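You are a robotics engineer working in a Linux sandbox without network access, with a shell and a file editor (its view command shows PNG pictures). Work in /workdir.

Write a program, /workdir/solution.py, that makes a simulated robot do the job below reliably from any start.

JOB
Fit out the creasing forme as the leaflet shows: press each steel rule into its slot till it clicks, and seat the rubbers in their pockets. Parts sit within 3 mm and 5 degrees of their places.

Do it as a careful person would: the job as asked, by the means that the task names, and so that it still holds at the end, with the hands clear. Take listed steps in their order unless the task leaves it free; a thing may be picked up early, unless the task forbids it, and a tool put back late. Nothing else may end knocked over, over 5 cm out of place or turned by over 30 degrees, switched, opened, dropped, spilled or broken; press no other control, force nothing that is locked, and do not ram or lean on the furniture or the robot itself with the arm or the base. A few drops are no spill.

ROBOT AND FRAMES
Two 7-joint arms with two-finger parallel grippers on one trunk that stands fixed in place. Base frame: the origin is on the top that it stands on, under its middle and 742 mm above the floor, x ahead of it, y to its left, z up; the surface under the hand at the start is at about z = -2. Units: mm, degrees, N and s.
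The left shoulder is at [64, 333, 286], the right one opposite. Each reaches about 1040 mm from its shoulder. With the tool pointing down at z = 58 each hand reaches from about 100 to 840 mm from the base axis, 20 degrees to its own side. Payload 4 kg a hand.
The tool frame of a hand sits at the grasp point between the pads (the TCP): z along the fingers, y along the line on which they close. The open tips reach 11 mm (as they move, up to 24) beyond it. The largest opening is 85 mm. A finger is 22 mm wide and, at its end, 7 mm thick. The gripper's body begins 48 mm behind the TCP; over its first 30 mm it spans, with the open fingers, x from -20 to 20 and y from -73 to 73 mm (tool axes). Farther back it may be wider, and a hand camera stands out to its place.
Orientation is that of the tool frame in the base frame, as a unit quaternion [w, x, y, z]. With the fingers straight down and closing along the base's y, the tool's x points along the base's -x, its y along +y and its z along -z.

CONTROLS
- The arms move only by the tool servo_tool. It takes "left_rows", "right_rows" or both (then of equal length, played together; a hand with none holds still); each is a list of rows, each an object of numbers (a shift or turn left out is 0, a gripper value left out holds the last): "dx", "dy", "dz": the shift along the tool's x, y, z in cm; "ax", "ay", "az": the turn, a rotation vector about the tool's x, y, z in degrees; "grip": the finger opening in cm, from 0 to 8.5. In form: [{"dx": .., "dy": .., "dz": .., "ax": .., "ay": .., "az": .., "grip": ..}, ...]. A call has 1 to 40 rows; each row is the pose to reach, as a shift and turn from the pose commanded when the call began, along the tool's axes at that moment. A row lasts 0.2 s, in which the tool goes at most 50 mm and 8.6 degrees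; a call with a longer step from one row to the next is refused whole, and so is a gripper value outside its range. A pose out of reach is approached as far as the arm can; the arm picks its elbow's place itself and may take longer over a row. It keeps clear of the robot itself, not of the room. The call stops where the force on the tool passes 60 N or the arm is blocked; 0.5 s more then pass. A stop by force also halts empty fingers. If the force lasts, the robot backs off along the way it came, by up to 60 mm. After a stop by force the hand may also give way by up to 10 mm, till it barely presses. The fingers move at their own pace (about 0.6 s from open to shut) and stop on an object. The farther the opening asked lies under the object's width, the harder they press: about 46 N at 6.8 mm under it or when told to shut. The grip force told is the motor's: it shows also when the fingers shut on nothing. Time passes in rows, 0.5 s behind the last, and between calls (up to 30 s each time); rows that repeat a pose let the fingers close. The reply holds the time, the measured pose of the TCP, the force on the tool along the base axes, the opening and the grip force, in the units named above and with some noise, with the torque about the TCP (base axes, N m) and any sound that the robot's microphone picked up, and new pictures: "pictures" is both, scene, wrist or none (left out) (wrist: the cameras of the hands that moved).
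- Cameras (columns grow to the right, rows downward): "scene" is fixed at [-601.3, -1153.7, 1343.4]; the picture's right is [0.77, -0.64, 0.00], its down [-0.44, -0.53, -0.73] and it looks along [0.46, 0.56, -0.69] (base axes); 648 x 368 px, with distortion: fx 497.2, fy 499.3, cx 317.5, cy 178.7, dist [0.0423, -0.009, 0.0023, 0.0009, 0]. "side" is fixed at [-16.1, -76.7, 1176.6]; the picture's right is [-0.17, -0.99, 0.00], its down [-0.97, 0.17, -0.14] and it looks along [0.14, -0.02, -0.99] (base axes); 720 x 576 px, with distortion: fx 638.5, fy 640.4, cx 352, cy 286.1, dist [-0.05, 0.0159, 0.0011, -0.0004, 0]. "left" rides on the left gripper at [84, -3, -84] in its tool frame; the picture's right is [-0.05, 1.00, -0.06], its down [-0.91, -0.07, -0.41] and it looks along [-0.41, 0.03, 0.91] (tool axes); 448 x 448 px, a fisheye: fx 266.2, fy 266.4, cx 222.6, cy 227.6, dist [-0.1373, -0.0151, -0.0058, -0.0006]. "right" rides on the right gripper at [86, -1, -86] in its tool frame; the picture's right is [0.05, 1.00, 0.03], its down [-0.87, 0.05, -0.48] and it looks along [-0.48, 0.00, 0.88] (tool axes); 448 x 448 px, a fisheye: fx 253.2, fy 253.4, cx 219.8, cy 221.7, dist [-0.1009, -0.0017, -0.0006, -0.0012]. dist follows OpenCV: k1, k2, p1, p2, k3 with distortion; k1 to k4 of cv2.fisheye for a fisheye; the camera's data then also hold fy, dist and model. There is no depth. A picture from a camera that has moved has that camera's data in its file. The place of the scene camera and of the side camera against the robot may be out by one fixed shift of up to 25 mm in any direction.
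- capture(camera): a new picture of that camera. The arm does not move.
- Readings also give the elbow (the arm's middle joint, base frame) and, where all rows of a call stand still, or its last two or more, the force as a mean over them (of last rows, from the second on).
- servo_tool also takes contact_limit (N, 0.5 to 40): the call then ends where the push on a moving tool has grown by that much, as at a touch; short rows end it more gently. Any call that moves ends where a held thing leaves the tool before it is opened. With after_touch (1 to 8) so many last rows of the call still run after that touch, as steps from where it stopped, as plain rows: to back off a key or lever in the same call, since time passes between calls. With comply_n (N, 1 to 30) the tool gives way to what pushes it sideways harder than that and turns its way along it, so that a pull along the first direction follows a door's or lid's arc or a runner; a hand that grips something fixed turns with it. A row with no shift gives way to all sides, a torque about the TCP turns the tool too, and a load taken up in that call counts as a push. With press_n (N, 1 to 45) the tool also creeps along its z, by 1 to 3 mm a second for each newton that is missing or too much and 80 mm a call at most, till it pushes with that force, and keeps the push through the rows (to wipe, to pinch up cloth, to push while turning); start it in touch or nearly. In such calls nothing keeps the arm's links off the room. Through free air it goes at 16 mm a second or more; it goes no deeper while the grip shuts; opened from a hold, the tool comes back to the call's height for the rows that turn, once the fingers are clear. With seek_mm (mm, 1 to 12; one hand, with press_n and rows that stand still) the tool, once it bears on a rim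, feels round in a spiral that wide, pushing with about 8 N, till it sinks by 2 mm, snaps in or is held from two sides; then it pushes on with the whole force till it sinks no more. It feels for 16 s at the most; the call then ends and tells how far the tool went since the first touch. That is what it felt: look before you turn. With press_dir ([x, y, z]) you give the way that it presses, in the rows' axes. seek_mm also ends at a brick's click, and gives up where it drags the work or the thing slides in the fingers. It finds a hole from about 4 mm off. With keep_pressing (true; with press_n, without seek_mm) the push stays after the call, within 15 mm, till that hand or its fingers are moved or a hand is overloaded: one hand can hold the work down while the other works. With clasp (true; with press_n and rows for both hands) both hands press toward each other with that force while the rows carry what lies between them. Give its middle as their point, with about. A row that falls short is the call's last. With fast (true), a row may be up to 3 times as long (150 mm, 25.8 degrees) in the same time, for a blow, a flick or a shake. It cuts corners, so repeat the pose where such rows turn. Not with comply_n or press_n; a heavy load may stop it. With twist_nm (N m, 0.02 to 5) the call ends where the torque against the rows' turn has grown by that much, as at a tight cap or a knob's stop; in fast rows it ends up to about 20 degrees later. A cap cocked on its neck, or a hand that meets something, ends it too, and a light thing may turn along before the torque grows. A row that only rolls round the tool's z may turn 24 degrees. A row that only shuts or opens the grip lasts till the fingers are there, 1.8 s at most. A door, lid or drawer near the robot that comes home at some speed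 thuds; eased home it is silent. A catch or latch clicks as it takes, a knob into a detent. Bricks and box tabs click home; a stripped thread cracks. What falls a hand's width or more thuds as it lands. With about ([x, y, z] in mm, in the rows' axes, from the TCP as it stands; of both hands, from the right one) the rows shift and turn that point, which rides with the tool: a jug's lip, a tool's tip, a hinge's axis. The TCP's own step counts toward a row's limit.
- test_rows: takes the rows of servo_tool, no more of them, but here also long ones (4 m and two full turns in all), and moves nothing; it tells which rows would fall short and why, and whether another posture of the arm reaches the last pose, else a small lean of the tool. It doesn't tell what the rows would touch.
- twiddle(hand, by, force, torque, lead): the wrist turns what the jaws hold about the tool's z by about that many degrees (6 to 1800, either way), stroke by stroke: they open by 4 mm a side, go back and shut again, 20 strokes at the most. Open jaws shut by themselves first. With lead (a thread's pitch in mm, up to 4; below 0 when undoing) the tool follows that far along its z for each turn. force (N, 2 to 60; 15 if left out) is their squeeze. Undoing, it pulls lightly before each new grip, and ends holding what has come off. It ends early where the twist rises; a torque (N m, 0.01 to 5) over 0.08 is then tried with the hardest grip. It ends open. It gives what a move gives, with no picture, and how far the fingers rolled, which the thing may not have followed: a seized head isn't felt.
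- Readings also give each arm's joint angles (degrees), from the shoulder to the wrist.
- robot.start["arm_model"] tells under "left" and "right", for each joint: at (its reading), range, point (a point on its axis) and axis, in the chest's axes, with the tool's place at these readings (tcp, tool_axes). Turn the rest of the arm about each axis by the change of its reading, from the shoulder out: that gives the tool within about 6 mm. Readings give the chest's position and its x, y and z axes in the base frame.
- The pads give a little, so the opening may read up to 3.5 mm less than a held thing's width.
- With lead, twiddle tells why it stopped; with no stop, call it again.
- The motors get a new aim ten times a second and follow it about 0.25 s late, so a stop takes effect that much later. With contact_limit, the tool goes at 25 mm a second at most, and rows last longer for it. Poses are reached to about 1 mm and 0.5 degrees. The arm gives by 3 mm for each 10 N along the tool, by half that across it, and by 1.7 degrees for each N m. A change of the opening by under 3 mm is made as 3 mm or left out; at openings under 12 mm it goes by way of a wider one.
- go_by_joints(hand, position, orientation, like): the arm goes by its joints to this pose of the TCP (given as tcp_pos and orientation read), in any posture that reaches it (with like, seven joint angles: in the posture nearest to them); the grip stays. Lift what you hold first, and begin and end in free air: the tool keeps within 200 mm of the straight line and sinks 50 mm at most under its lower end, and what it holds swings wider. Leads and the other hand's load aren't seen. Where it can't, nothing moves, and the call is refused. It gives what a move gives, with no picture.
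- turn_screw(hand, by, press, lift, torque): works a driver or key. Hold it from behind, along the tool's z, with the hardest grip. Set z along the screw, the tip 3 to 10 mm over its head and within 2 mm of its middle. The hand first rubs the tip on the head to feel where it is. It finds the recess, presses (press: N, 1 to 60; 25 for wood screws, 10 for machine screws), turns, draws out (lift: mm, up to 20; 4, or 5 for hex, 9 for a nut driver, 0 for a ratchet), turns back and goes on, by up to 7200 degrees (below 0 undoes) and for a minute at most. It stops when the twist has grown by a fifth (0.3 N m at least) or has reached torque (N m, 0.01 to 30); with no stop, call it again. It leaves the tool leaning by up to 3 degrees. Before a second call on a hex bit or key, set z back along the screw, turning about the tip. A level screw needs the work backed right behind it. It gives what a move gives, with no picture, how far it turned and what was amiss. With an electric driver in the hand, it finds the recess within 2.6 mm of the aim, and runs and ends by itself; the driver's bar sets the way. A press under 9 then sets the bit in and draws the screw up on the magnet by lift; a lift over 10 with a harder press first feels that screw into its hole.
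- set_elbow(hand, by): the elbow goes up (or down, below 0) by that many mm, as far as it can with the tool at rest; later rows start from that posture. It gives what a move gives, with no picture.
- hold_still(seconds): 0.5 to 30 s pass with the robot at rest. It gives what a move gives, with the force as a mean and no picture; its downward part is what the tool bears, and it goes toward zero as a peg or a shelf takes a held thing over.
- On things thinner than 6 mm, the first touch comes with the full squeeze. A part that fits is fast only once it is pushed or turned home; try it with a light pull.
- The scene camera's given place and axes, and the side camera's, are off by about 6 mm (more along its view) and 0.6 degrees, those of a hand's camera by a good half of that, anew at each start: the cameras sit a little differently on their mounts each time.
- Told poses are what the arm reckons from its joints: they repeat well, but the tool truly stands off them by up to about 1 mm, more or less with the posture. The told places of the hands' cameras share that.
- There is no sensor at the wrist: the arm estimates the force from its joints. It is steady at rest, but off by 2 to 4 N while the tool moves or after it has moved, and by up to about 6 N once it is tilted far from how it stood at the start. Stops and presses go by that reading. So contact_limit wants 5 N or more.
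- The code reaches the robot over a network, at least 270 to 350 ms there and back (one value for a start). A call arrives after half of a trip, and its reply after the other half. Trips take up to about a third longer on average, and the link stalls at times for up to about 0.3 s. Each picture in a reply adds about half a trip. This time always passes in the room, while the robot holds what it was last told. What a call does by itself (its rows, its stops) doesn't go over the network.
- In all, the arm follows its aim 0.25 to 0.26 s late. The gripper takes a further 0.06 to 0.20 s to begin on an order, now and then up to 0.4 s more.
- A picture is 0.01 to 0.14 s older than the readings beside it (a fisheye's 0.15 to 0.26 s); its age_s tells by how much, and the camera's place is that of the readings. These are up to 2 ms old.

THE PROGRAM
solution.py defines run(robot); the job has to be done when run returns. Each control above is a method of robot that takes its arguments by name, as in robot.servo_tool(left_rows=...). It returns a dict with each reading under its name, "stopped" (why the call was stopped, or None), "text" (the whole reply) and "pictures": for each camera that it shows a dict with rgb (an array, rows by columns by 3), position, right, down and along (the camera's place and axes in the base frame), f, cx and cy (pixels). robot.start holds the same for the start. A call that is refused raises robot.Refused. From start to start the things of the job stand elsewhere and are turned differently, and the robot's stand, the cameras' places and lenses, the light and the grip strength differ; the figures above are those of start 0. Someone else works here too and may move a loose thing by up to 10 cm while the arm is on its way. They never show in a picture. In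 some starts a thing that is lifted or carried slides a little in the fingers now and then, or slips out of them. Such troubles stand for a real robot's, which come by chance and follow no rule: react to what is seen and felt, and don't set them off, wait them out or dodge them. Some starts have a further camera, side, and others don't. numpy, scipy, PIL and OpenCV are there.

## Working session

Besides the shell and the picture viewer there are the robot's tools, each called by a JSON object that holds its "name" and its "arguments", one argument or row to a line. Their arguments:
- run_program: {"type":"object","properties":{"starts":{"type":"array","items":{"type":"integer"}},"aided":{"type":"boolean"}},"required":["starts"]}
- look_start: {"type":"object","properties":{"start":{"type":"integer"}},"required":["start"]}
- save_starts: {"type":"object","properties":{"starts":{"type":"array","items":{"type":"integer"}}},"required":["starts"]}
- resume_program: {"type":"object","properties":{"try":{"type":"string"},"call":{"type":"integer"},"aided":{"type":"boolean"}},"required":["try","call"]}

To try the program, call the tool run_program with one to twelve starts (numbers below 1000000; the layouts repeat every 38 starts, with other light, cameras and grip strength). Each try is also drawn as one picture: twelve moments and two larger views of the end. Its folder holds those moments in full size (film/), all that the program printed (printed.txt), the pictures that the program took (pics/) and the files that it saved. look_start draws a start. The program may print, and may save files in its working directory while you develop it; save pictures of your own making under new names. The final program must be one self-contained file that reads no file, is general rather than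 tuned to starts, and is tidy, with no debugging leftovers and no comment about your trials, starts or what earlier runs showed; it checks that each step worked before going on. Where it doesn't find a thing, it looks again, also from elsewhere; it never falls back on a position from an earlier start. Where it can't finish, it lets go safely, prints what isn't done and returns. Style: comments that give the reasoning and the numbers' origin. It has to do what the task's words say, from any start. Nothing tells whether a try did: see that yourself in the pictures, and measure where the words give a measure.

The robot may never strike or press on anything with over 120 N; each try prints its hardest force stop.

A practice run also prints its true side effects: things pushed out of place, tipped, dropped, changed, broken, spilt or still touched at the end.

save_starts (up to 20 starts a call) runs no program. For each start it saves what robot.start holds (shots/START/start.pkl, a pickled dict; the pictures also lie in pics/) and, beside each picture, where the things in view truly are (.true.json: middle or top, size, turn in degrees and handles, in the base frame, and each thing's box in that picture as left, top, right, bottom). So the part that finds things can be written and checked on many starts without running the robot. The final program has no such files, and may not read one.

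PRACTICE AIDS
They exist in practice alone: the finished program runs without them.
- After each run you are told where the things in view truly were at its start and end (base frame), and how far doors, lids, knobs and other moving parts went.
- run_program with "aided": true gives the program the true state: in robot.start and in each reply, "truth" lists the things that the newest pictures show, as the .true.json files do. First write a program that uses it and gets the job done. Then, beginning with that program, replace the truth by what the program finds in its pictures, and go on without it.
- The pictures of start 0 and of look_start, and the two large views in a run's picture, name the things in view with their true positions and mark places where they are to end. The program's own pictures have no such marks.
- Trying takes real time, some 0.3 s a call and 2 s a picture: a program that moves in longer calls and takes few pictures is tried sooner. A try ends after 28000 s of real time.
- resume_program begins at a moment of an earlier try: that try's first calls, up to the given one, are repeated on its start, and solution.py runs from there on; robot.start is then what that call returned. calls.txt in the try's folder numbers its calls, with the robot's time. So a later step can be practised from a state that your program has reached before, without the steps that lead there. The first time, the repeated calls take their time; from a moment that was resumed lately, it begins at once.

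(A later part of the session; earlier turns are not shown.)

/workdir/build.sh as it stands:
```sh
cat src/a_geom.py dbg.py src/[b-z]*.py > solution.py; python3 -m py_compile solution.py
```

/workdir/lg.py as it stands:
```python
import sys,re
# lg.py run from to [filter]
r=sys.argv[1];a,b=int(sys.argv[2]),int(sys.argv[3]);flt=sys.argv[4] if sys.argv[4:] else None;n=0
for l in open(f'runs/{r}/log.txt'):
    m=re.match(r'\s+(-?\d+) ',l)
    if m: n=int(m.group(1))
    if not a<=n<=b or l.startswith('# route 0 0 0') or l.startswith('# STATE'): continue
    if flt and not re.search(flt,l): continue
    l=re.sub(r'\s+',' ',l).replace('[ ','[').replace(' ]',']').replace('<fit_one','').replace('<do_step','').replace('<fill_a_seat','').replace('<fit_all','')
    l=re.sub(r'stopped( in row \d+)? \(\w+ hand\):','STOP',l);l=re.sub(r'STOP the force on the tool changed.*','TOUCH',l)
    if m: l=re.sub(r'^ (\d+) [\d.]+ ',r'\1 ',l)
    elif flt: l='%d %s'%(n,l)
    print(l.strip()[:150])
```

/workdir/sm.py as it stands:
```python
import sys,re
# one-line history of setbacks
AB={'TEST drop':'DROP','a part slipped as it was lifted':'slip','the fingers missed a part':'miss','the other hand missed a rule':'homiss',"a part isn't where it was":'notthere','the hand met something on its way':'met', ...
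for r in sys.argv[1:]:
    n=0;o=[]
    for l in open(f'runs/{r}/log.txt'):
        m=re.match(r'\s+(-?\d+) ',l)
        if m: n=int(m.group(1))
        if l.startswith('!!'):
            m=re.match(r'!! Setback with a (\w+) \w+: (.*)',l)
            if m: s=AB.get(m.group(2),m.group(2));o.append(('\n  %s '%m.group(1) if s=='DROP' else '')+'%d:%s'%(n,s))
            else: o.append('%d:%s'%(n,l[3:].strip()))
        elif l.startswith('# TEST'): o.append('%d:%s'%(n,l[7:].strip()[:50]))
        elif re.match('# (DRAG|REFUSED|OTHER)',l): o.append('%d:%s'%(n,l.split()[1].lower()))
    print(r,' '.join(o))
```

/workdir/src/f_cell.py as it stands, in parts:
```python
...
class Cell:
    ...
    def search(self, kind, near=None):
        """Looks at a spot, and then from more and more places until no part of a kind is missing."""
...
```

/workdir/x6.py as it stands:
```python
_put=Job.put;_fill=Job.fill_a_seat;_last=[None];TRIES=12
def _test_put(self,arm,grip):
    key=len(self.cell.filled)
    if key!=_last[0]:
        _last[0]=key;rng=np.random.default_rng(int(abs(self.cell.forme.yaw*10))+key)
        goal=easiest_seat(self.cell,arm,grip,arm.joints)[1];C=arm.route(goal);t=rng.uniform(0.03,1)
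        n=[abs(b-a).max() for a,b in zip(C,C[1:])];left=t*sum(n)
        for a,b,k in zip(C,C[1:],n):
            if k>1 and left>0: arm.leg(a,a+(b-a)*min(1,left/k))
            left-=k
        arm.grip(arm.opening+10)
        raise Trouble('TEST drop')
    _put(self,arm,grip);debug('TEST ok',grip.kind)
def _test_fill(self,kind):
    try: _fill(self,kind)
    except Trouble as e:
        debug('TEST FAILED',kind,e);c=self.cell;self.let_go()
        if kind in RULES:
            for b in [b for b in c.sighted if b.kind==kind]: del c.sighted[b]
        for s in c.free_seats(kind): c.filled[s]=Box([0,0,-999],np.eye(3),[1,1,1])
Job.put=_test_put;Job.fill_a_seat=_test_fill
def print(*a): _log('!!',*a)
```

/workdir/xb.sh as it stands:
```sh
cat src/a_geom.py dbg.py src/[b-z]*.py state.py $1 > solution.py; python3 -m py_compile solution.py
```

```bash
cd /workdir && for s in 40:420 18:397 19:374 21:453; do r=${s%:*}; n=${s#*:}; echo == $r; sed -n "$((n-13)),$((n+22))p" runs/031_start$r/log.txt | grep -v 'route 0 0 0\|STATE' | sed 's/  */ /g; s/<fit_one//; s/<fill_a_seat//' | cut -c1-150 | grep -v 'go_by_joints'; done
```

```text
== 40
 292 687.0 r grip<take [ 156.3 -713. 452.9] y-75.9 t0 g 60.5 0 F [1 0 1] 
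 296 picture 39 take 
# SEEN [-4.4 1.19 0. ] 0.5114382798976607 1.0 0.18730274806460218
 297 699.4 r move<settle<take [ 932.4 -144.5 45.4] y-19.8 t45 g 60.5 0 F [ 3 -1 0] 
 298 701.5 r move<settle<take [ 932.4 -144. 27.8] y-19.7 t45 g 60.5 0 F [4 0 2] 
 299 703.1 r grip<take [ 932.3 -144.1 27.9] y-19.7 t45 g 43.2 0 F [4 0 2] 
!! Setback with a red rubber: the fingers missed a part
 300 705.6 r move<back_off<let_go [ 932.4 -143.6 107.6] y-19.8 t45 g 43.2 0 F [ 4 -3 0] 
 302 709.8 r grip<look_at<look_round [ 866.3 -150. 93.4] y-0.1 t30 g 85.1 0 F [ 4 -2 0] 
 303 picture 40 look_at<look_round<look_for_rubber 
# route 0.06 0.06 0 [20. 17.67]
 307 picture 41 look_at<look_round<look_for_rubber 
# route 0.2 0.2 0 [20. 17.18]
 312 picture 42 look_at<look_round<look_for_rubber 
# fallen rubber [ 994.11 -193.32 6.9 ] [-0.02 -0.04 1. ] 0.9587628865979382
# route 0 0.06 0 [20. 17.62]
 315 picture 43 look_at<look_round<look_for_rubber 
# route 0 0.06 0 [20. 17.67]
== 18
 263 613.2 l press<ease<put [353.1 -44.9 40.1] y0.0 t0 g 11.9 32 F [-1 0 3] 
 264 614.7 l grip<release<put [353.1 -45. 38.7] y0.0 t0 g 18.0 0 F [-2 0 0] 
 265 615.9 l move<release<put [352.9 -44.8 99.2] y0.1 t0 g 18.0 0 F [-2 1 -1] 
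# PLAN red left [402.08 437.29 2.31] [0. 0. 1.] 0 0 0 [ 0. 0. 22.1] 24.467156496855733
 266 618.8 l grip<take [352.9 -44.9 98.5] y0.0 t0 g 24.8 0 F [-2 1 -1] 
 268 picture 40 take 
# SEEN [0.44 0.18 0. ] -0.004431007087418948 1.0 0.007722862733023786
 269 625.9 l move<settle<take [402.6 437.2 42.8] y156.7 t0 g 24.8 0 F [0 1 0] 
 270 628.1 l move<settle<take [401.8 437.4 24.3] y156.8 t0 g 24.8 0 F [-1 1 0] 
 271 629.5 l grip<take [402. 437.3 24.5] y156.7 t0 g 7.9 0 F [-1 1 0] 
!! Setback with a red rubber: the fingers missed a part
 272 632.0 l move<back_off<let_go [402. 437.5 102.3] y156.8 t0 g 7.9 0 F [-1 0 -1] 
 274 636.0 l grip<look_at<look_round [443.7 395.4 107.2] y135.2 t15 g 85.3 0 F [-3 2 0] 
 275 picture 41 look_at<look_round<look_for_rubber 
 277 picture 42 look_at<look_round<look_for_rubber 
# route 0.2 0.2 0 [20. 17.5]
 282 picture 43 look_at<look_round<look_for_rubber 
# fallen rubber [342.03 370.55 2.55] [-0.01 -0.04 1. ] 0.989247311827957
 284 picture 44 look_at<look_round<look_for_rubber 
 286 picture 45 look_at<look_round<look_for_rubber 
# route 0 0.06 0 [20. 17.2]
== 19
 247 568.4 l bear<press_home<put [303.4 85.5 41. ] y-83.7 t0 g 2.5 25 F [ 2 -1 1] 
 248 569.8 l grip<release<put [303.3 86. 39.9] y-83.7 t0 g 13.9 0 F [ 2 -2 -2] 
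 249 571.0 l move<release<put [303.3 85.9 100.1] y-83.7 t0 g 13.9 0 F [0 0 0] 
# PLAN red left [ 365.76 -357.13 2.37] [0. 0. 1.] 0 180 10 [ 3.54 -0. 23.47] 24.89187390459421
 250 575.2 l grip<take [303.1 85.5 99.7] y-83.7 t0 g 24.8 0 F [0 0 0] 
 252 picture 38 take 
# SEEN [-0.89 0.19 0. ] -0.7169329499997872 1.0 0.13631407717918828
 253 583.1 l move<settle<take [ 364.9 -353.5 44.8] y-95.3 t10 g 24.8 0 F [ 1 -1 1] 
 254 585.2 l move<settle<take [ 365.2 -352.9 25.3] y-95.3 t10 g 24.8 0 F [ 2 -1 2] 
 255 586.6 l grip<take [ 365.2 -353. 25.6] y-95.3 t10 g 8.1 0 F [ 1 -1 2] 
!! Setback with a red rubber: the fingers missed a part
 256 589.2 l move<back_off<let_go [ 365.3 -353.4 102.2] y-95.3 t10 g 8.1 0 F [ 1 -1 -1] 
# route 0.2 0 0 [20 20]
 264 610.9 r grip<look_at<look_round [ 364.3 -416.6 107.1] y89.8 t15 g 85.2 0 F [0 0 1] 
 265 picture 39 look_at<look_round<look_for_rubber 
 267 picture 40 look_at<look_round<look_for_rubber 
# route 0 0.06 0 [20. 17.38]
 270 picture 41 look_at<look_round<look_for_rubber 
# fallen rubber [ 270.99 -366.53 1.62] [-0.01 0. 1. ] 1.0
# fallen rubber [ 515.59 -218.28 2.36] [-0. -0. 1.] 1.0
== 21
 304 730.4 r grip<take [ 156.3 -712.9 453.4] y-76.0 t0 g 24.9 0 F [ 0 -1 -1] 
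 309 picture 44 take 
# SEEN [ 0.38 -0.34 0. ] 0.17046512517067924 0.96875 0.09136934614574554
 310 745.5 r move<settle<take [112.4 225.1 44.9] y-61.8 t10 g 24.9 0 F [ 0 -2 -3] 
 311 747.7 r move<settle<take [112.6 225.4 25.7] y-61.8 t10 g 24.9 0 F [ 0 -1 -2] 
 312 749.3 r grip<take [112.6 225.3 25.6] y-61.8 t10 g 8.0 0 F [ 0 -1 -2] 
!! Setback with a red rubber: the fingers missed a part
 313 751.8 r move<back_off<let_go [112.7 226. 102.8] y-61.8 t10 g 8.0 0 F [ 0 1 -2] 
 315 758.2 r grip<look_at<look_round [ 68.3 187.1 107.4] y45.1 t15 g 85.1 0 F [ 0 0 -2] 
 316 picture 45 look_at<look_round<look_for_rubber 
# route 0.5 0 0 [19.72 17.67]
 320 picture 46 look_at<look_round<look_for_rubber 
# route searched -1290.115161123129 1 [15.35 15.35] -26265.87748975554 False
 325 picture 47 look_at<look_round<look_for_rubber 
# fallen rubber [ 89.01 140.13 2.39] [0. 0.01 1. ] 0.978021978021978
# route searched -655.2090167637907 1 [13.4 13.4] -11342.31794809151 False
 329 picture 48 look_at<look_round<look_for_rubber 
```

```bash
cd /workdir && python3 sm.py $(ls runs | grep -E '^(029|031)_'); ls runs | cut -d_ -f1 | uniq -c | tr '\n' ' '; du -sh runs; df -h . | tail -1; nproc
```

```text
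029_start1 467:All rules are clicked in and all rubbers seated.
029_start10 120:notthere 475:All rules are clicked in and all rubbers seated.
029_start15 447:All rules are clicked in and all rubbers seated.
029_start17 193:refused 194:refused 448:All rules are clicked in and all rubbers seated.
029_start2 82:notthere 159:met 239:no hand can take a rule from its rack 240:no hand can take a rule from its rack 241:no hand can take a rule from its rack 242:no hand can take a rule from its rack 243:no hand can take a rule from its rack 244:no hand can take a rule from its rack 245:no hand can take a rule from its rack 246:no hand can take a rule from its rack 247:no hand can take a rule from its rack 248:no hand can take a rule from its rack 249:no hand can take a rule from its rack 250:no hand can take a rule from its rack 251:no hand can take a rule from its rack 252:Stopped: too many setbacks with a long rule. 253:Not done: 2 x long rule, 4 x medium rule, 4 x short rule, 4 x red rubber, 2 x green rubber
029_start4 113:stopped 135:refused 222:slip 461:miss 541:All rules are clicked in and all rubbers seated.
029_start5 74:stopped 94:refused 95:refused 96:stopped 324:slip 340:slip 519:slip 623:All rules are clicked in and all rubbers seated.
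029_start7 211:refused 446:All rules are clicked in and all rubbers seated.
031_start18 271:miss 451:All rules are clicked in and all rubbers seated.
031_start19 255:miss 472:All rules are clicked in and all rubbers seated.
031_start2 460:All rules are clicked in and all rubbers seated.
031_start20 493:All rules are clicked in and all rubbers seated.
031_start21 312:miss 459:All rules are clicked in and all rubbers seated.
031_start40 299:miss 332:refused 517:All rules are clicked in and all rubbers seated.
      1 004       1 005       1 006       1 007       1 008       2 009       6 010       2 011       1 012       1 013       1 014       1 015       1 016       1 017       6 018       1 019       1 020       1 021       1 022       4 023       8 024       1 025       4 026       1 027       1 028       8 029       1 030       6 031 4.1G	runs
/dev/vda        252G  5.9G   76G   8% /
2
```

```bash
cd /workdir && python3 lg.py 029_start4 110 114; python3 lg.py 029_start5 72 75;  python3 lg.py 029_start5 92 97; python3 lg.py 029_start5 320 342
```

```text
110 l grip<take [371.1 423.2 45.6] y160.5 t0 g 1.9 24 F [0 2 0]
111 l move<take [371.1 423.1 60.3] y160.4 t0 g 1.9 23 F [0 0 -2]
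112 l move<take [370.7 423.7 105.9] y160.5 t0 g 1.9 24 F [1 1 -2]
113 l go_by_joints<leg<travel [393.6 321.5 98.1] y106.3 t0 g 0.0 23 F [0 0 0] STOP the held thing left the tool; the commanded pose
!! Setback with a long rule: the arm was stopped on its way
114 l move<back_off<let_go [392.9 321.9 107.6] y106.4 t0 g 0.0 24 F [0 1 0]
72 r move<take [297.7 278.8 53.1] y173.8 t0 g 1.9 77 F [0 1 -2]
73 r move<take [297.3 278.8 98.9] y173.7 t0 g 1.9 77 F [1 1 -2]
74 r go_by_joints<leg<travel [360.6 83.7 94.2] y175.9 t1 g 0.0 66 F [2 1 1] STOP the held thing left the tool; the commanded pose
!! Setback with a long rule: the arm was stopped on its way
75 r move<back_off<let_go [359.8 84.3 101.5] y175.9 t1 g 0.0 66 F [0 0 -3]
92 r move<take [407.1 111.9 48.3] y-10.7 t8 g 21.7 25 F [2 -1 0]
93 r move<take [407.8 113.2 97.2] y-11.3 t8 g 21.7 25 F [0 0 -2]
# HAND-OVER 7.294545128547438 (180, 0, array([6. , -0. , 25.92])) (array([53.43, 28.98, 19.83, 110.42, -37.1 , 52.8 , 132.46]), array([-6. , 76.43, -9
94 l grip<hand_over [156.9 713.1 453.1] y75.9 t0 g 27.9 0 F [0 1 -1]
# REFUSED [511.56 212.93 177.89] [38.3 48.5 -32.4 81.4 -142.4 -58.3 86.9] [45.86 38.74 -6.28 95.91 -89.75 -2.75 109.68]
95 r go_by_joints<leg<leg [525.6 170.6 141.5] y21.3 t35 g 21.7 25 F [2 2 -1]
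# REFUSED [511.56 212.93 177.89] [42.08 43.62 -19.34 88.65 -116.07 -30.53 98.29] [45.86 38.74 -6.28 95.91 -89.75 -2.75 109.68]
96 r go_by_joints<leg<leg [534.7 188.9 158.1] y36.7 t41 g 17.1 0 F [0 1 0] STOP the held thing left the tool; the commanded pose
!! Setback with a long rule: the arm was stopped on its way
97 r move<back_off<let_go [534.5 189.2 158.4] y36.6 t41 g 17.1 0 F [1 0 0]
# route 0.2 0 0 [20 20]
320 l move<settle<take [239.9 -375.2 55.5] y-100.3 t10 g 13.9 0 F [1 0 2]
321 l move<settle<take [239.9 -375.2 39.8] y-100.3 t10 g 13.9 0 F [1 0 1]
322 l grip<take [239.8 -375.3 39.9] y-100.3 t10 g 1.9 76 F [0 0 2]
323 l move<take [239.8 -376.1 54.2] y-100.3 t10 g 1.9 76 F [0 2 1]
324 l move<take [239.4 -375.4 83.8] y-100.3 t10 g 0.0 66 F [2 0 1] STOP the held thing left the tool; the comman
!! Setback with a short rule: a part slipped as it was lifted
325 l move<back_off<let_go [239.4 -375.4 100.5] y-100.3 t10 g 0.0 66 F [1 1 -2]
326 l go_by_joints<leg<travel [280.3 -337.6 126.1] y-135.1 t15 g 0.0 66 F [0 0 2]
327 l grip<look_at<look_round [280.2 -337.6 126.1] y-135.1 t15 g 85.2 0 F [0 0 2]
328 picture 43 look_at<look_round<look_for_rule
# no view [238.55 -379.67 8.06] a place is out of reach
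329 l go_by_joints<leg<travel [330.2 -317.4 80.6] y-146.0 t45 g 85.2 0 F [1 4 1]
330 picture 44 look_at<look_round<look_for_rule
# plate [106.02 -300.84 1.78 117.75 -8.18 -15.27] 0.25779969
# edge [238.88 -379.77 21.41 79.68 0.78 0.] 0.6788759
# PLAN short left [238.85 -379.92 10.38] [-0. -0. 1.] 0 0 -10 [3.51 0. 28.96] 13.894182429025562
331 l grip<take [330.1 -317.4 80.4] y-145.9 t45 g 13.6 0 F [1 4 1]
# route 0.06 0 0 [20 20]
332 l go_by_joints<leg<travel [325.3 -312.8 120.5] y-148.5 t45 g 13.6 0 F [1 1 -1]
333 l go_by_joints<leg<travel [239.5 -376.3 99.7] y79.8 t10 g 13.6 0 F [-1 1 0]
334 picture 45 take
# edge [238.63 -380.05 21.41 81.19 0. 0.] 0.7133067
335 l move<settle<take [238.8 -376.9 55.5] y81.2 t10 g 13.6 0 F [0 0 2]
336 l move<settle<take [238.6 -376.4 38.4] y81.2 t10 g 13.6 0 F [1 0 2]
337 l move<settle<take [240.1 -376.8 40.1] y81.1 t10 g 13.6 0 F [3 0 1]
338 l move<settle<take [238.7 -376.8 39.7] y81.2 t10 g 13.6 0 F [1 1 -1]
339 l grip<take [238.4 -377. 39.7] y80.9 t10 g 1.9 76 F [0 1 1]
340 l move<take [238.7 -376.1 53.6] y81.2 t10 g 1.2 2 F [0 2 -1]
!! Setback with a short rule: a part slipped as it was lifted
341 l move<back_off<let_go [238.6 -376.7 60.9] y81.2 t10 g 0.0 67 F [-1 1 0] STOP the held thing left the tool; the comman
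342 l go_by_joints<leg<travel [238.4 -321.5 125.9] y-89.6 t15 g 0.0 66 F [0 0 1]
```

```bash
cd /workdir && sed -i 's/;TRIES=12//' x6.py && sh xb.sh x6.py
```

```text
(no output)
```

{"name": "run_program", "arguments": {
  "starts": [22,23,24,25],
  "aided": true
}}

```text
start 22: the program ran to its end; ended at 4733 s after 1857 calls; force stops 2, the hardest at 62 N; side effects: none; picture: runs/032_start22/film.png
truly, at the start (base frame, mm): ejection rubber middle [547.0, 421.0, 5.0], turned -59.0 degrees; ejection rubber middle [331.0, -179.0, 5.0], turned 98.0 degrees; ejection rubber middle [407.0, -158.0, 5.0], turned 36.0 degrees; ejection rubber middle [363.0, 465.0, 5.0], turned -1.0 degrees; ejection rubber middle [465.0, 456.0, 5.0], turned 95.0 degrees; ejection rubber middle [227.0, 569.0, 5.0], turned -122.0 degrees; long creasing rule middle [187.0, 408.0, 15.0], turned 111.0 degrees; long creasing rule middle [198.0, 379.0, 15.0], turned 111.0 degrees; long creasing rule middle [209.0, 349.0, 15.0], turned 111.0 degrees; long creasing rule middle [220.0, 320.0, 15.0], turned 111.0 degrees; medium creasing rule middle [119.0, -173.0, 15.0], turned 111.0 degrees; medium creasing rule middle [150.0, -161.0, 15.0], turned 111.0 degrees; medium creasing rule middle [181.0, -149.0, 15.0], turned 111.0 degrees; medium creasing rule middle [212.0, -137.0, 15.0], turned 111.0 degrees; short creasing rule middle [147.0, -247.0, 15.0], turned 111.0 degrees; short creasing rule middle [178.0, -235.0, 15.0], turned 111.0 degrees
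truly, at the end (base frame, mm): ejection rubber middle [295.0, 82.0, 19.0], turned -87.0 degrees; ejection rubber middle [288.0, 193.0, 19.0], turned 93.0 degrees; ejection rubber middle [291.0, 138.0, 19.0], turned -87.0 degrees; ejection rubber middle [297.0, 27.0, 19.0], turned -87.0 degrees; ejection rubber middle [226.0, 79.0, 19.0], turned 93.0 degrees; ejection rubber middle [356.0, 197.0, 19.0], turned -87.0 degrees; long creasing rule middle [290.0, 160.0, 14.0], turned -87.0 degrees; long creasing rule middle [286.0, 227.0, 14.0], turned 93.0 degrees; long creasing rule middle [292.0, 116.0, 14.0], turned 93.0 degrees; long creasing rule middle [296.0, 49.0, 14.0], turned 93.0 degrees; medium creasing rule middle [334.0, 196.0, 14.0], turned -87.0 degrees; medium creasing rule middle [248.0, 80.0, 14.0], turned 93.0 degrees; medium creasing rule middle [379.0, 198.0, 14.0], turned -87.0 degrees; medium creasing rule middle [204.0, 78.0, 14.0], turned -87.0 degrees; short creasing rule middle [337.0, 140.0, 14.0], turned -87.0 degrees; short creasing rule middle [343.0, 30.0, 14.0], turned 93.0 degrees

start 23: the program ran to its end; ended at 4792 s after 1884 calls; force stops 2, the hardest at 60 N; side effects: none; picture: runs/032_start23/film.png
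truly, at the start (base frame, mm): ejection rubber middle [227.0, 323.0, -2.0], turned -152.0 degrees; ejection rubber middle [333.0, 342.0, -2.0], turned -159.0 degrees; ejection rubber middle [307.0, 253.0, -2.0], turned 43.0 degrees; ejection rubber middle [95.0, 41.0, -2.0], turned -56.0 degrees; ejection rubber middle [433.0, -221.0, -2.0], turned -166.0 degrees; ejection rubber middle [176.0, -410.0, -2.0], turned 156.0 degrees; long creasing rule middle [214.0, 263.0, 8.0], turned 97.0 degrees; long creasing rule middle [218.0, 231.0, 8.0], turned 97.0 degrees; long creasing rule middle [222.0, 200.0, 8.0], turned 97.0 degrees; long creasing rule middle [226.0, 168.0, 8.0], turned 97.0 degrees; medium creasing rule middle [231.0, -329.0, 8.0], turned 115.0 degrees; medium creasing rule middle [262.0, -314.0, 8.0], turned 115.0 degrees; medium creasing rule middle [292.0, -300.0, 8.0], turned 115.0 degrees; medium creasing rule middle [322.0, -286.0, 8.0], turned 115.0 degrees; short creasing rule middle [265.0, -401.0, 8.0], turned 115.0 degrees; short creasing rule middle [296.0, -387.0, 8.0], turned 115.0 degrees
truly, at the end (base frame, mm): ejection rubber middle [288.0, -10.0, 12.0], turned -85.0 degrees; ejection rubber middle [282.0, 46.0, 12.0], turned -85.0 degrees; ejection rubber middle [293.0, -65.0, 12.0], turned 95.0 degrees; ejection rubber middle [297.0, -121.0, 12.0], turned 95.0 degrees; ejection rubber middle [352.0, 53.0, 12.0], turned -85.0 degrees; ejection rubber middle [224.0, -71.0, 12.0], turned 94.0 degrees; long creasing rule middle [279.0, 80.0, 8.0], turned 95.0 degrees; long creasing rule middle [285.0, 13.0, 8.0], turned 95.0 degrees; long creasing rule middle [289.0, -31.0, 8.0], turned 95.0 degrees; long creasing rule middle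 [295.0, -98.0, 8.0], turned 95.0 degrees; medium creasing rule middle [329.0, 51.0, 8.0], turned 95.0 degrees; medium creasing rule middle [246.0, -69.0, 8.0], turned -85.0 degrees; medium creasing rule middle [202.0, -73.0, 8.0], turned 95.0 degrees; medium creasing rule middle [373.0, 55.0, 8.0], turned 95.0 degrees; short creasing rule middle [344.0, -116.0, 8.0], turned -84.0 degrees; short creasing rule middle [334.0, -5.0, 8.0], turned 95.0 degrees

start 24: the program ran to its end; ended at 4327 s after 1742 calls; force stops 0; side effects: none; picture: runs/032_start24/film.png
truly, at the start (base frame, mm): ejection rubber middle [422.0, 276.0, 3.0], turned -64.0 degrees; ejection rubber middle [306.0, 241.0, 3.0], turned 157.0 degrees; ejection rubber middle [80.0, -262.0, 3.0], turned 88.0 degrees; ejection rubber middle [368.0, -253.0, 3.0], turned 94.0 degrees; ejection rubber middle [203.0, 391.0, 3.0], turned -22.0 degrees; ejection rubber middle [514.0, 342.0, 3.0], turned 136.0 degrees; long creasing rule middle [207.0, 324.0, 14.0], turned 83.0 degrees; long creasing rule middle [203.0, 289.0, 14.0], turned 83.0 degrees; long creasing rule middle [198.0, 254.0, 14.0], turned 83.0 degrees; long creasing rule middle [193.0, 219.0, 14.0], turned 83.0 degrees; medium creasing rule middle [202.0, -276.0, 14.0], turned 68.0 degrees; medium creasing rule middle [237.0, -289.0, 14.0], turned 68.0 degrees; medium creasing rule middle [271.0, -303.0, 14.0], turned 68.0 degrees; medium creasing rule middle [306.0, -317.0, 14.0], turned 68.0 degrees; short creasing rule middle [169.0, -359.0, 14.0], turned 68.0 degrees; short creasing rule middle [204.0, -372.0, 14.0], turned 68.0 degrees
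truly, at the end (base frame, mm): ejection rubber middle [275.0, 79.0, 19.0], turned 91.0 degrees; ejection rubber middle [275.0, 16.0, 19.0], turned 90.0 degrees; ejection rubber middle [276.0, -45.0, 19.0], turned 90.0 degrees; ejection rubber middle [277.0, -107.0, 19.0], turned -90.0 degrees; ejection rubber middle [352.0, 79.0, 19.0], turned 89.0 degrees; ejection rubber middle [199.0, -46.0, 19.0], turned 90.0 degrees; long creasing rule middle [275.0, 117.0, 14.0], turned 90.0 degrees; long creasing rule middle [276.0, -83.0, 14.0], turned 90.0 degrees; long creasing rule middle [275.0, 42.0, 14.0], turned -90.0 degrees; long creasing rule middle [276.0, -8.0, 14.0], turned -90.0 degrees; medium creasing rule middle [224.0, -46.0, 14.0], turned 90.0 degrees; medium creasing rule middle [174.0, -46.0, 14.0], turned 90.0 degrees; medium creasing rule middle [327.0, 80.0, 14.0], turned 90.0 degrees; medium creasing rule middle [377.0, 80.0, 14.0], turned 91.0 degrees; short creasing rule middle [328.0, -107.0, 14.0], turned 90.0 degrees; short creasing rule middle [224.0, 17.0, 14.0], turned 90.0 degrees

start 25: the program ran to its end; ended at 4859 s after 1866 calls; force stops 3, the hardest at 79 N; side effects: none; picture: runs/032_start25/film.png
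truly, at the start (base frame, mm): ejection rubber middle [400.0, 342.0, -1.0], turned 118.0 degrees; ejection rubber middle [262.0, 441.0, -1.0], turned -149.0 degrees; ejection rubber middle [536.0, 281.0, -1.0], turned -52.0 degrees; ejection rubber middle [386.0, 441.0, -1.0], turned 162.0 degrees; ejection rubber middle [176.0, -358.0, -1.0], turned -124.0 degrees; ejection rubber middle [129.0, -213.0, -1.0], turned 122.0 degrees; long creasing rule middle [241.0, 382.0, 9.0], turned 92.0 degrees; long creasing rule middle [242.0, 351.0, 9.0], turned 92.0 degrees; long creasing rule middle [243.0, 319.0, 9.0], turned 92.0 degrees; long creasing rule middle [244.0, 287.0, 9.0], turned 92.0 degrees; medium creasing rule middle [214.0, -170.0, 9.0], turned 73.0 degrees; medium creasing rule middle [246.0, -180.0, 9.0], turned 73.0 degrees; medium creasing rule middle [278.0, -190.0, 9.0], turned 73.0 degrees; medium creasing rule middle [310.0, -200.0, 9.0], turned 73.0 degrees; short creasing rule middle [190.0, -247.0, 9.0], turned 73.0 degrees; short creasing rule middle [222.0, -257.0, 9.0], turned 73.0 degrees
truly, at the end (base frame, mm): ejection rubber middle [301.0, -38.0, 13.0], turned 85.0 degrees; ejection rubber middle [312.0, 73.0, 13.0], turned 85.0 degrees; ejection rubber middle [317.0, 128.0, 13.0], turned 84.0 degrees; ejection rubber middle [307.0, 17.0, 13.0], turned 85.0 degrees; ejection rubber middle [385.0, 122.0, 13.0], turned -95.0 degrees; ejection rubber middle [239.0, 24.0, 13.0], turned -95.0 degrees; long creasing rule middle [303.0, -16.0, 8.0], turned -95.0 degrees; long creasing rule middle [320.0, 162.0, 8.0], turned 85.0 degrees; long creasing rule middle [313.0, 95.0, 8.0], turned 85.0 degrees; long creasing rule middle [309.0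, 51.0, 8.0], turned -95.0 degrees; medium creasing rule middle [216.0, 26.0, 8.0], turned -95.0 degrees; medium creasing rule middle [363.0, 124.0, 8.0], turned 85.0 degrees; medium creasing rule middle [260.0, 22.0, 8.0], turned 85.0 degrees; medium creasing rule middle [407.0, 120.0, 8.0], turned 85.0 degrees; short creasing rule middle [265.0, 77.0, 8.0], turned 85.0 degrees; short creasing rule middle [255.0, -34.0, 8.0], turned -96.0 degrees
```

```bash
cd /workdir; python3 sm.py $(ls runs | grep -E '^032_') | sed 's/:ok [a-z]*/:ok/'; for s in 22 23 25; do grep -n 'passed\|60 N\|force limit' runs/032_start$s/log.txt | sed 's/  */ /g' | cut -c1-200; done
```

```text
032_start22 53:slip 
  long 70:DROP 94:ok 
  long 111:DROP 133:miss 156:miss 184:slip 196:drag 250:ok 
  long 260:DROP 291:ok 
  long 301:DROP 335:homiss 373:drag 395:drag 412:drag 464:ok 
  medium 474:DROP 495:stopped 511:miss 528:miss 546:miss 556:drag 648:noclick 693:ok 
  medium 711:DROP 730:stopped 769:ok 
  medium 786:DROP 828:ok 
  medium 846:DROP 874:ok 885:stopped 948:noclick 972:refused 997:ok short 
  short 1007:DROP 1038:ok 
  short 1048:DROP 1093:ok 
  short 1110:DROP 1176:noclick 1196:refused 1197:refused 1218:noseat 1248:ok 
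  red 1266:DROP 1281:miss 1315:ok 
  red 1325:DROP 1403:ok 
  red 1413:DROP 1473:stopped 1538:ok 
  red 1548:DROP 1621:ok 1664:stopped 1701:ok green 
  green 1712:DROP 1811:ok 1854:All rules are clicked in and all rubbers seated.
032_start23 
  long 53:DROP 86:ok 
  long 99:DROP 127:ok 135:slip 154:slip 
  long 176:DROP 205:ok 214:slip 235:slip 
  long 262:DROP 277:miss 320:ok 
  medium 330:DROP 367:stopped 400:ok 
  medium 417:DROP 461:ok 
  medium 478:DROP 498:miss 519:miss 546:refused 590:noclick 633:ok 
  medium 649:DROP 718:noclick 763:ok 
  short 773:DROP 841:noclick 865:refused 866:refused 889:ok 
  short 899:DROP 921:stopped 938:the hands find no way to pass a rule 956:the hands find no way to pass a rule 990:refused 990:refused 992:refused 1007:ok 
  short 1019:DROP 1044:ok 
  short 1054:DROP 1095:ok 
  red 1107:DROP 1161:ok 
  red 1171:DROP 1212:refused 1212:refused 1215:stopped 1240:miss 1273:refused 1302:slip 1331:ok 
  red 1341:DROP 1371:ok 
  red 1393:DROP 1515:drag 1614:other 1615:other 1631:refused 1664:ok 
  green 1707:DROP 1745:ok 
  green 1755:DROP 1794:refused 1829:ok 1873:All rules are clicked in and all rubbers seated.
032_start24 
  long 69:DROP 103:ok 
  long 113:DROP 137:drag 169:stopped 193:refused 195:refused 217:ok 
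  long 234:DROP 278:ok 
  long 294:DROP 317:drag 371:ok 
  medium 381:DROP 423:ok 
  medium 439:DROP 459:refused 502:noclick 527:refused 552:ok 
  medium 562:DROP 601:ok 
  medium 618:DROP 676:ok 685:notthere 
  short 728:DROP 754:ok 
  short 770:DROP 828:noclick 871:ok 
  short 887:DROP 948:noclick 993:ok 
  short 1003:DROP 1047:ok 
  red 1057:DROP 1124:ok 
  red 1134:DROP 1161:ok 
  red 1171:DROP 1240:ok 
  red 1251:DROP 1362:drag 1445:drag 1543:ok 1579:refused 1580:refused 
  green 1583:DROP 1647:ok 
  green 1659:DROP 1699:ok 1736:All rules are clicked in and all rubbers seated.
032_start25 
  long 54:DROP 97:ok 
  long 107:DROP 145:ok 
  long 155:DROP 175:miss 229:ok 
  long 244:DROP 288:ok 
  medium 298:DROP 331:ok 
  medium 341:DROP 372:ok 
  medium 383:DROP 423:drag 423:a part is out of reach 590:drag 590:a part is out of reach 671:ok 
  medium 687:DROP 728:ok 
  short 746:DROP 793:ok 
  short 810:DROP 876:noclick 901:refused 902:refused 927:ok 
  short 937:DROP 983:ok 
  short 1000:DROP 1063:noclick 1086:refused 1087:refused 1111:ok 
  red 1123:DROP 1151:ok 
  red 1161:DROP 1170:drag 1195:drag 1210:drag 1225:drag 1320:ok 
  red 1330:DROP 1350:miss 1375:miss 1401:the arm falls short of a pose 1439:ok 1446:met 1466:the arm falls short of a pose 1520:refused 
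  red 1548:DROP 1578:refused 1612:ok 
  green 1661:DROP 1701:refused 1743:ok 
  green 1759:DROP 1786:refused 1821:ok 1858:All rules are clicked in and all rubbers seated.
909: 638 1696.3 l bear<press_home<press_on_edge [332.6 196.6 49.2] y93.1 t1 g 0.0 0 F [0 1 4] stopped in row 4 (left hand): the force on the tool passed its limit a 
915: 644 1707.3 l bear<press_home<press_on_edge [334.5 196.4 48.3] y93.1 t1 g 0.0 0 F [-2 1 3] stopped in row 4 (left hand): the force on the tool passed its limit a 
1165: 831 2149.0 r bear<press_home<press_on_edge [ 343.1 -115.3 42.6] y95.2 t0 g 0.0 0 F [1 2 0] stopped in row 3 (right hand): the force on the tool passed its limit 
1173: 839 2163.6 r press<ease<press_home [ 343.9 -113.9 42. ] y95.2 t1 g 0.0 0 F [0 2 0] stopped in row 3 (right hand): the force on the tool passed its limit 
1270: 869 2384.9 r bear<press_home<press_on_edge [350.3 -41.7 43.1] y-95.6 t0 g 0.0 0 F [-3 -2 0] stopped in row 2 (right hand): the force on the tool passed its limit 
1271: 870 2386.4 r bear<press_home<press_on_edge [352.4 -41.6 42.4] y-95.7 t0 g 0.0 0 F [ 0 -2 2] stopped in row 3 (right hand): the force on the tool passed its limit 
1274: 873 2391.7 r bear<press_home<press_on_edge [354.6 -41.8 37.5] y-95.7 t0 g 0.0 0 F [ 1 -2 0] stopped in row 4 (right hand): the force on the tool passed its limit 
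```

```bash
cd /workdir && python3 lg.py 032_start25 845 877; python3 lg.py 032_start22 630 648; python3 lg.py 032_start23 826 841
```

```text
845 l go_by_joints<leg<leg [156.4 712.8 453.9] y76.2 t0 g 47.5 0 F [0 2 -2]
# route 0 0.2 0 [20 20]
846 r go_by_joints<leg<travel [348.1 -16.2 162.4] y-93.7 t4 g 1.9 37 F [-2 -2 -1]
847 r go_by_joints<leg<travel [348.2 -42.6 93.1] y-95.2 t0 g 1.9 37 F [-1 -3 0]
848 picture 167 put<_test_put
# SEAT (50, -96, 90) [-0.45 0.44 0.]
849 r move<settle<put [347.9 -41.5 50.1] y-95.2 t0 g 1.9 37 F [-1 -1 1]
850 r move<touch<put [347.8 -42.3 44.3] y-95.2 t0 g 1.9 37 F [0 -2 0] TOUCH
851 r press<put<_test_put [347.3 -43.2 34.] y-95.2 t2 g 1.9 37 F [1 -4 8]
# SHORT short 10.812997045783916 0.5129970457839192 [1.39 0.42 -0.51]
852 r bear<press_home<put [347.3 -43.2 34.] y-95.2 t2 g 1.9 37 F [0 -4 14]
853 r bear<press_home<put [347.5 -43.2 33.8] y-95.3 t2 g 1.9 37 F [-1 -8 26]
854 r bear<press_home<put [347.5 -43.3 33.7] y-95.2 t2 g 1.9 37 F [-3 -6 36]
855 r bear<press_home<put [347.5 -43.4 33.6] y-95.2 t2 g 1.9 37 F [-3 -5 40]
856 r bear<press_home<put [347.3 -43.5 33.5] y-95.2 t3 g 1.9 37 F [-3 -3 45]
857 r bear<press_home<put [347.4 -43.5 33.4] y-95.2 t3 g 1.9 38 F [-4 -4 48]
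858 r bear<press_home<put [347.3 -43.5 33.3] y-95.2 t3 g 1.9 37 F [-3 -5 53]
859 r bear<press_home<put [347.3 -43.5 33.3] y-95.2 t3 g 1.9 37 F [-3 -2 55]
860 r press<ease<press_home [347.1 -44.5 33.1] y-95.1 t3 g 1.9 37 F [6 6 2]
861 r bear<press_home<put [347.2 -44.5 33.1] y-95.1 t3 g 1.9 37 F [4 4 3]
862 r bear<release<put [347.2 -44.5 33.1] y-95.2 t3 g 1.9 38 F [4 2 5]
863 r bear<release<put [347.3 -44.3 33.2] y-95.1 t3 g 1.9 38 F [2 2 4]
864 r grip<release<put [347.4 -44.3 33.1] y-95.2 t3 g 13.9 0 F [-1 -3 -2]
865 r move<release<put [344. -47.4 89.2] y-95.1 t2 g 13.9 0 F [-1 -2 -2]
866 r grip<press_on_edge<put [344.4 -47.5 89.] y-95.2 t2 g 0.0 36 F [-1 -2 -2]
867 r move<settle<press_on_edge [350.5 -42. 54.3] y-95.7 t0 g 0.0 36 F [0 -3 1]
868 r move<touch<press_on_edge [351.9 -41.3 43.8] y-95.7 t0 g 0.0 35 F [-1 0 -1] TOUCH
869 r bear<press_home<press_on_edge [350.3 -41.7 43.1] y-95.6 t0 g 0.0 0 F [-3 -2 0] STOP the force on the tool passed its limit
870 r bear<press_home<press_on_edge [352.4 -41.6 42.4] y-95.7 t0 g 0.0 0 F [0 -2 2] STOP the force on the tool passed its limit
871 r bear<press_home<press_on_edge [353.6 -41.6 40.8] y-95.7 t0 g 0.0 0 F [-2 -6 26]
872 r bear<press_home<press_on_edge [353.4 -41.7 40.2] y-95.7 t0 g 0.0 0 F [-4 -7 39]
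873 r bear<press_home<press_on_edge [354.6 -41.8 37.5] y-95.7 t0 g 0.0 0 F [1 -2 0] STOP the force on the tool passed its limit
874 r press<ease<press_home [355. -41.4 37.1] y-95.7 t0 g 0.0 0 F [0 -3 3]
875 r bear<press_home<press_on_edge [355. -41.4 37.1] y-95.7 t0 g 0.0 0 F [0 -1 3]
876 r move<press_on_edge<put [350.3 -42.6 101.7] y-95.3 t0 g 0.0 0 F [-2 -2 0]
!! Setback with a short rule: a rule doesn't click, so it is taken to be upside down
877 r move<back_off<let_go [350.2 -42.7 101.2] y-95.2 t0 g 0.0 0 F [-2 -2 -1]
630 l bear<release<put [334.3 196.6 38.4] y93.0 t0 g 1.9 40 F [2 1 6]
631 l grip<release<put [334.2 196.7 38.6] y93.0 t0 g 13.9 0 F [0 2 2]
632 l move<release<put [332.8 197.2 97.4] y93.0 t0 g 13.9 0 F [0 0 -1]
633 l grip<press_on_edge<put [332.6 197.4 97.1] y93.0 t0 g 0.0 37 F [0 0 -1]
634 l move<settle<press_on_edge [331. 195.9 60.1] y93.0 t0 g 0.0 37 F [-1 0 -1]
635 l move<settle<press_on_edge [332.1 194.9 61.5] y92.4 t0 g 0.0 38 F [-2 0 -1]
636 l move<settle<press_on_edge [331.2 195.9 60.2] y93.0 t0 g 0.0 37 F [-2 0 0]
637 l move<touch<press_on_edge [332.3 196.6 49.] y93.0 t0 g 0.0 38 F [-1 1 1] TOUCH
638 l bear<press_home<press_on_edge [332.6 196.6 49.2] y93.1 t1 g 0.0 0 F [0 1 4] STOP the force on the tool passed its limit a
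639 l bear<press_home<press_on_edge [334.1 196.5 48.] y93.0 t1 g 0.8 2 F [-1 5 24]
640 l bear<press_home<press_on_edge [334.4 196.5 47.9] y93.1 t1 g 0.8 11 F [-3 4 39]
641 l bear<press_home<press_on_edge [334.4 196.5 47.8] y93.1 t1 g 0.8 4 F [-2 3 38]
642 l bear<press_home<press_on_edge [334.6 196.6 47.7] y93.0 t1 g 1.2 14 F [-4 0 48]
643 l bear<press_home<press_on_edge [333.7 196.5 47.9] y93.0 t1 g 0.0 0 F [-3 1 47]
644 l bear<press_home<press_on_edge [334.5 196.4 48.3] y93.1 t1 g 0.0 0 F [-2 1 3] STOP the force on the tool passed its limit a
645 l bear<press_home<press_on_edge [335.1 195.8 48.] y93.0 t2 g 0.0 18 F [-6 4 57]
646 l press<ease<press_home [334.4 196.3 48.6] y93.0 t2 g 0.0 0 F [1 2 1]
647 l bear<press_home<press_on_edge [333.7 196.6 48.6] y93.1 t1 g 0.0 18 F [0 2 2]
648 l move<press_on_edge<put [331.2 195.8 107.4] y93.1 t0 g 0.0 0 F [0 2 -1]
!! Setback with a medium rule: a rule doesn't click, so it is taken to be upside down
826 r grip<release<put [344. -116. 33.3] y94.9 t0 g 13.9 0 F [0 3 0]
827 r move<release<put [341.8 -116.4 92.] y94.9 t0 g 13.9 0 F [0 3 0]
828 r grip<press_on_edge<put [341.9 -116.4 91.7] y94.9 t0 g 0.0 48 F [1 3 -1]
829 r move<settle<press_on_edge [342.4 -116.3 53.8] y94.9 t0 g 0.0 48 F [1 4 0]
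830 r move<touch<press_on_edge [342.7 -115.9 42.7] y94.9 t0 g 0.0 48 F [0 3 2] TOUCH
831 r bear<press_home<press_on_edge [343.1 -115.3 42.6] y95.2 t0 g 0.0 0 F [1 2 0] STOP the force on the tool passed its limit
832 r bear<press_home<press_on_edge [345.4 -114.1 42.1] y95.1 t0 g 0.0 26 F [-1 -1 25]
833 r bear<press_home<press_on_edge [345.4 -114.1 42.1] y95.1 t0 g 0.0 25 F [-2 -3 34]
834 r bear<press_home<press_on_edge [345.3 -114.2 42.] y95.1 t1 g 0.0 25 F [-4 -2 41]
835 r bear<press_home<press_on_edge [345.3 -114.1 42.] y95.1 t1 g 0.0 26 F [-3 -3 46]
836 r bear<press_home<press_on_edge [345.3 -114.2 41.9] y95.1 t1 g 0.0 26 F [-4 -2 50]
837 r bear<press_home<press_on_edge [345.2 -114.2 41.9] y95.1 t1 g 0.0 26 F [-3 -2 55]
838 r bear<press_home<press_on_edge [345.2 -114.2 41.9] y95.1 t1 g 0.0 26 F [-3 -2 55]
839 r press<ease<press_home [343.9 -113.9 42.] y95.2 t1 g 0.0 0 F [0 2 0] STOP the force on the tool passed its limit
840 r bear<press_home<press_on_edge [344.1 -113.9 41.9] y95.2 t1 g 0.0 0 F [0 2 4]
841 r move<press_on_edge<put [342.4 -116.4 101.3] y95.1 t0 g 0.0 0 F [0 1 -1]
!! Setback with a short rule: a rule doesn't click, so it is taken to be upside down
```

```bash
cd /workdir && for f in runs/0{23,24,25,26,27,28,29,30,31,32}_*/log.txt; do n=$(grep -c 'grip<press_on_edge' $f); if [ $n -gt 0 ]; then echo $f n=$n clicks=$(grep 'press_on_edge' $f | grep -c 'snap\|click') stops=$(grep 'press_on_edge' $f | grep -c 'passed its limit'); fi; done; echo; grep -h 'passed its limit' runs/0{2,3}*/log.txt | awk '{print $4}' | sort | uniq -c
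```

```text
runs/023_start1/log.txt n=2 clicks=0 stops=0
runs/023_start6/log.txt n=2 clicks=1 stops=0
runs/023_start8/log.txt n=1 clicks=0 stops=0
runs/026_start11/log.txt n=4 clicks=1 stops=1
runs/026_start14/log.txt n=3 clicks=0 stops=0
runs/026_start16/log.txt n=2 clicks=0 stops=0
runs/026_start8/log.txt n=1 clicks=0 stops=0
runs/031_start20/log.txt n=1 clicks=1 stops=0
runs/032_start22/log.txt n=3 clicks=0 stops=2
runs/032_start23/log.txt n=3 clicks=0 stops=1
runs/032_start24/log.txt n=5 clicks=2 stops=0
runs/032_start25/log.txt n=2 clicks=0 stops=3

      7 bear<press_home<press_on_edge
      2 go_by_joints<leg<leg
      1 move<drag<fit_one
      1 press<ease<press_homegrep: runs/030_*/log.txt: No such file or directory
bash: [: -gt: unary operator expected
```

```bash
cd /workdir && grep 'passed its limit' runs/0{2,3}*/log.txt | grep -v press_on_edge | sed 's/  */ /g' | cut -c1-160; cat > t_edge2.py <<'E'
import re,glob
for f in sorted(glob.glob('runs/0[23]*/log.txt')):
    L=open(f).read().split('\n')
    for i,l in enumerate(L):
        if 'grip<press_on_edge' in l:
            j=max(k for k in range(i) if L[k].startswith('# SHORT'))
            def zf(l):
                m=re.search(r'\[\s*(\S+)\s+(\S+)\s+([-\d.]+)\s*\].* g (\S+) (\S+) F \[\s*(\S+)\s+(\S+)\s+([-\d]+)\]',l);return float(m.group(3)),int(m.group(8)),int(m.group(5))
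            sh=L[j].split();B=[zf(x) for x in L[j+1:i] if 'bear<press_home' in x][:-1]
            z0=zf(L[j-1])[0]-float(sh[4])
            E=[x for x in L[i:i+20] if 'press_on_edge' in x or 'ease' in x]
            EB=[zf(x) for x in E if 'bear<' in x][:-1]
            print(f[5:16],L[i].split()[0],sh[2],'grip',B[0][2] if B else None,' '.join('%.1f/%d'%(z-z0,F) for z,F,g in B),'| CLICK' if any('snap' in x or 'click' in x for x in E if not x.startswith('!!')) else '| no',[F for z,F,g in EB])
E
python3 t_edge2.py
```

```text
runs/026_start11/log.txt: 2147 5351.1 l move<drag<fit_one [467. 312.3 70. ] y-132.3 t13 g 0.0 27 F [ 1 0 -2] stopped in row 8 (left hand): the force on the tool
runs/026_start8/log.txt: 1096 2824.5 l go_by_joints<leg<leg [ 576.6 -108.9 279.1] y69.0 t33 g 76.8 1 F [ 4 -1 -1] stopped (left hand): the force on the tool pas
runs/026_start8/log.txt: 1103 2847.6 r go_by_joints<leg<leg [ 568.6 -118.8 177.3] y-4.5 t42 g 17.3 0 F [2 0 0] stopped (right hand): the force on the tool passe
runs/032_start23/log.txt: 839 2163.6 r press<ease<press_home [ 343.9 -113.9 42. ] y95.2 t1 g 0.0 0 F [0 2 0] stopped in row 3 (right hand): the force on the too
023_start1/ 239 medium grip 43 0.3/10 0.3/22 0.2/28 -0.1/34 -0.6/42 -0.8/46 -1.1/52 -1.2/49 | no [10, 21, 28, 37, 42, 46, 50, 52]
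023_start1/ 425 medium grip 43 1.3/12 1.2/21 1.1/29 1.0/36 1.0/43 0.9/47 0.9/49 0.8/54 | no [10, 21, 30, 36, 44, 47, 51, 52]
023_start6/ 1700 medium grip 80 0.3/16 0.2/22 -0.1/34 -0.6/41 -0.9/44 -1.3/53 -1.3/50 -1.4/53 | no [16, 25, 37, 41, 44, 50, 52, 54]
023_start6/ 1739 medium grip 80 1.0/14 1.0/24 1.0/42 0.9/31 0.6/46 -0.0/46 -0.6/57 -0.8/55 | CLICK []
023_start8/ 1233 medium grip 69 8.6/16 8.6/26 8.5/33 8.5/40 8.5/45 8.5/48 8.4/52 8.4/54 | no [12, 25, 33, 38, 44, 49, 53, 52]
026_start11 1008 medium grip 30 0.0/17 -0.1/27 -0.2/34 -0.2/41 -0.2/46 -0.2/50 -0.3/54 -0.3/54 | no [16, 28, 35, 42, 46, 50, 52, 54]
026_start11 1152 medium grip 30 -0.3/10 -2.5/21 -3.2/36 -3.2/41 -3.2/48 -3.2/50 -3.3/52 -3.3/54 | CLICK []
026_start11 1322 short grip 30 0.8/10 0.8/22 0.8/32 0.7/38 0.6/44 0.3/46 -0.1/50 -0.3/51 | no [10, 13, 28, 37, 43, 48, 52, 53]
026_start11 1544 short grip 29 0.6/13 0.1/23 0.1/32 -0.1/39 -0.2/43 -0.3/48 -0.4/52 -0.6/51 | no [11, 15, 2, 31, 44, 48, 50, 53]
026_start14 1472 medium grip 21 2.2/18 2.1/28 1.2/34 -1.7/34 -2.1/46 -2.1/51 -2.1/54 -2.1/54 | no [19, 27, 38, 40, 48, 51, 54, 54]
026_start14 1981 short grip 22 1.1/14 -0.1/20 -0.1/32 -1.7/36 -1.7/43 -1.7/48 -1.7/51 -1.8/54 | no [11, 21, 30, 22, 41, 47, 50, 53]
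026_start14 2117 short grip 21 1.4/18 1.3/27 0.9/34 -1.5/37 -1.6/47 -1.6/48 -1.6/56 -1.6/53 | no [16, 27, 34, 42, 46, 50, 55, 52]
026_start16 1882 medium grip 31 0.7/14 0.5/29 0.4/37 0.3/41 0.3/46 0.3/51 0.2/52 -0.6/53 | no [17, 25, 36, 41, 48, 50, 52, 54]
026_start16 2065 medium grip 30 1.6/17 1.5/27 1.5/34 1.5/41 1.4/48 1.3/51 1.2/53 1.2/52 | no [16, 26, 36, 41, 48, 50, 54, 54]
026_start8/ 479 medium grip 68 0.5/18 0.3/20 0.1/31 0.0/43 0.0/45 -0.1/49 -0.1/51 -0.1/54 | no []
031_start20 284 short grip 46 3.1/19 2.2/27 -1.4/27 -3.5/38 | CLICK [2, 25]
032_start22 633 medium grip 41 1.7/18 1.7/29 1.7/34 1.6/42 0.2/45 -0.7/48 -1.2/52 -1.4/55 | no [4, 24, 39, 38, 48, 47, 3, 57]
032_start22 940 short grip 40 -0.8/14 -1.0/22 -1.0/31 -1.1/37 -1.2/45 -1.3/47 -1.3/52 -1.3/53 | no [10, 20, 24]
032_start22 1163 short grip 40 -0.5/17 -0.6/23 -0.7/34 -0.7/42 -0.8/46 -0.9/50 -1.3/51 -1.4/54 | no [14, 27, 35, 40, 46, 51, 52, 52]
032_start23 577 medium grip 54 0.6/13 0.5/24 0.5/34 0.4/40 0.4/45 0.4/50 0.3/53 0.3/52 | no [12, 26, 33, 39, 45, 49, 52, 54]
032_start23 704 medium grip 53 -0.4/20 -0.5/29 -0.5/38 -0.5/40 -0.6/48 -0.6/51 -0.6/56 -0.6/53 | no [18, 29, 38, 43, 46, 53, 53, 53]
032_start23 828 short grip 53 1.0/18 0.9/26 0.1/34 0.1/42 0.0/46 0.0/51 0.0/53 -0.1/52 | no [0, 25, 34, 41, 46, 50, 55, 55]
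032_start24 494 medium grip 56 0.7/15 0.7/24 0.1/31 -1.1/37 -1.6/43 -1.6/49 -1.7/52 -1.7/53 | no [10, 14]
032_start24 670 medium grip 55 5.4/20 5.4/28 5.4/35 5.1/40 3.0/42 -1.1/42 -1.5/52 -1.5/52 | CLICK [12]
032_start24 815 short grip 55 0.3/10 0.2/27 -0.0/33 -1.7/38 -2.3/43 -2.4/48 -2.4/51 -2.4/54 | no [11, 26, 33, 38, 43, 49, 52, 53]
032_start24 941 short grip 56 -0.4/17 -0.4/27 -0.9/37 -1.2/40 -1.5/46 -1.7/51 -1.7/54 -1.7/54 | no [16, 14]
032_start24 1040 short grip 56 0.7/16 -0.7/25 -2.6/30 | CLICK [12]
032_start25 866 short grip 37 0.5/14 0.3/26 0.2/36 0.1/40 0.0/45 -0.1/48 -0.2/53 -0.2/55 | no [0, 2, 26, 39, 0]
032_start25 1049 short grip 38 0.3/14 0.2/29 0.0/33 -0.1/42 -0.2/45 -0.3/50 -0.4/53 -0.4/54 | no [12, 27, 37, 41, 45, 50, 54, 54]
```

```bash
cd /workdir && sh build.sh && cp -r src src_v4
```

```text
(no output)
```

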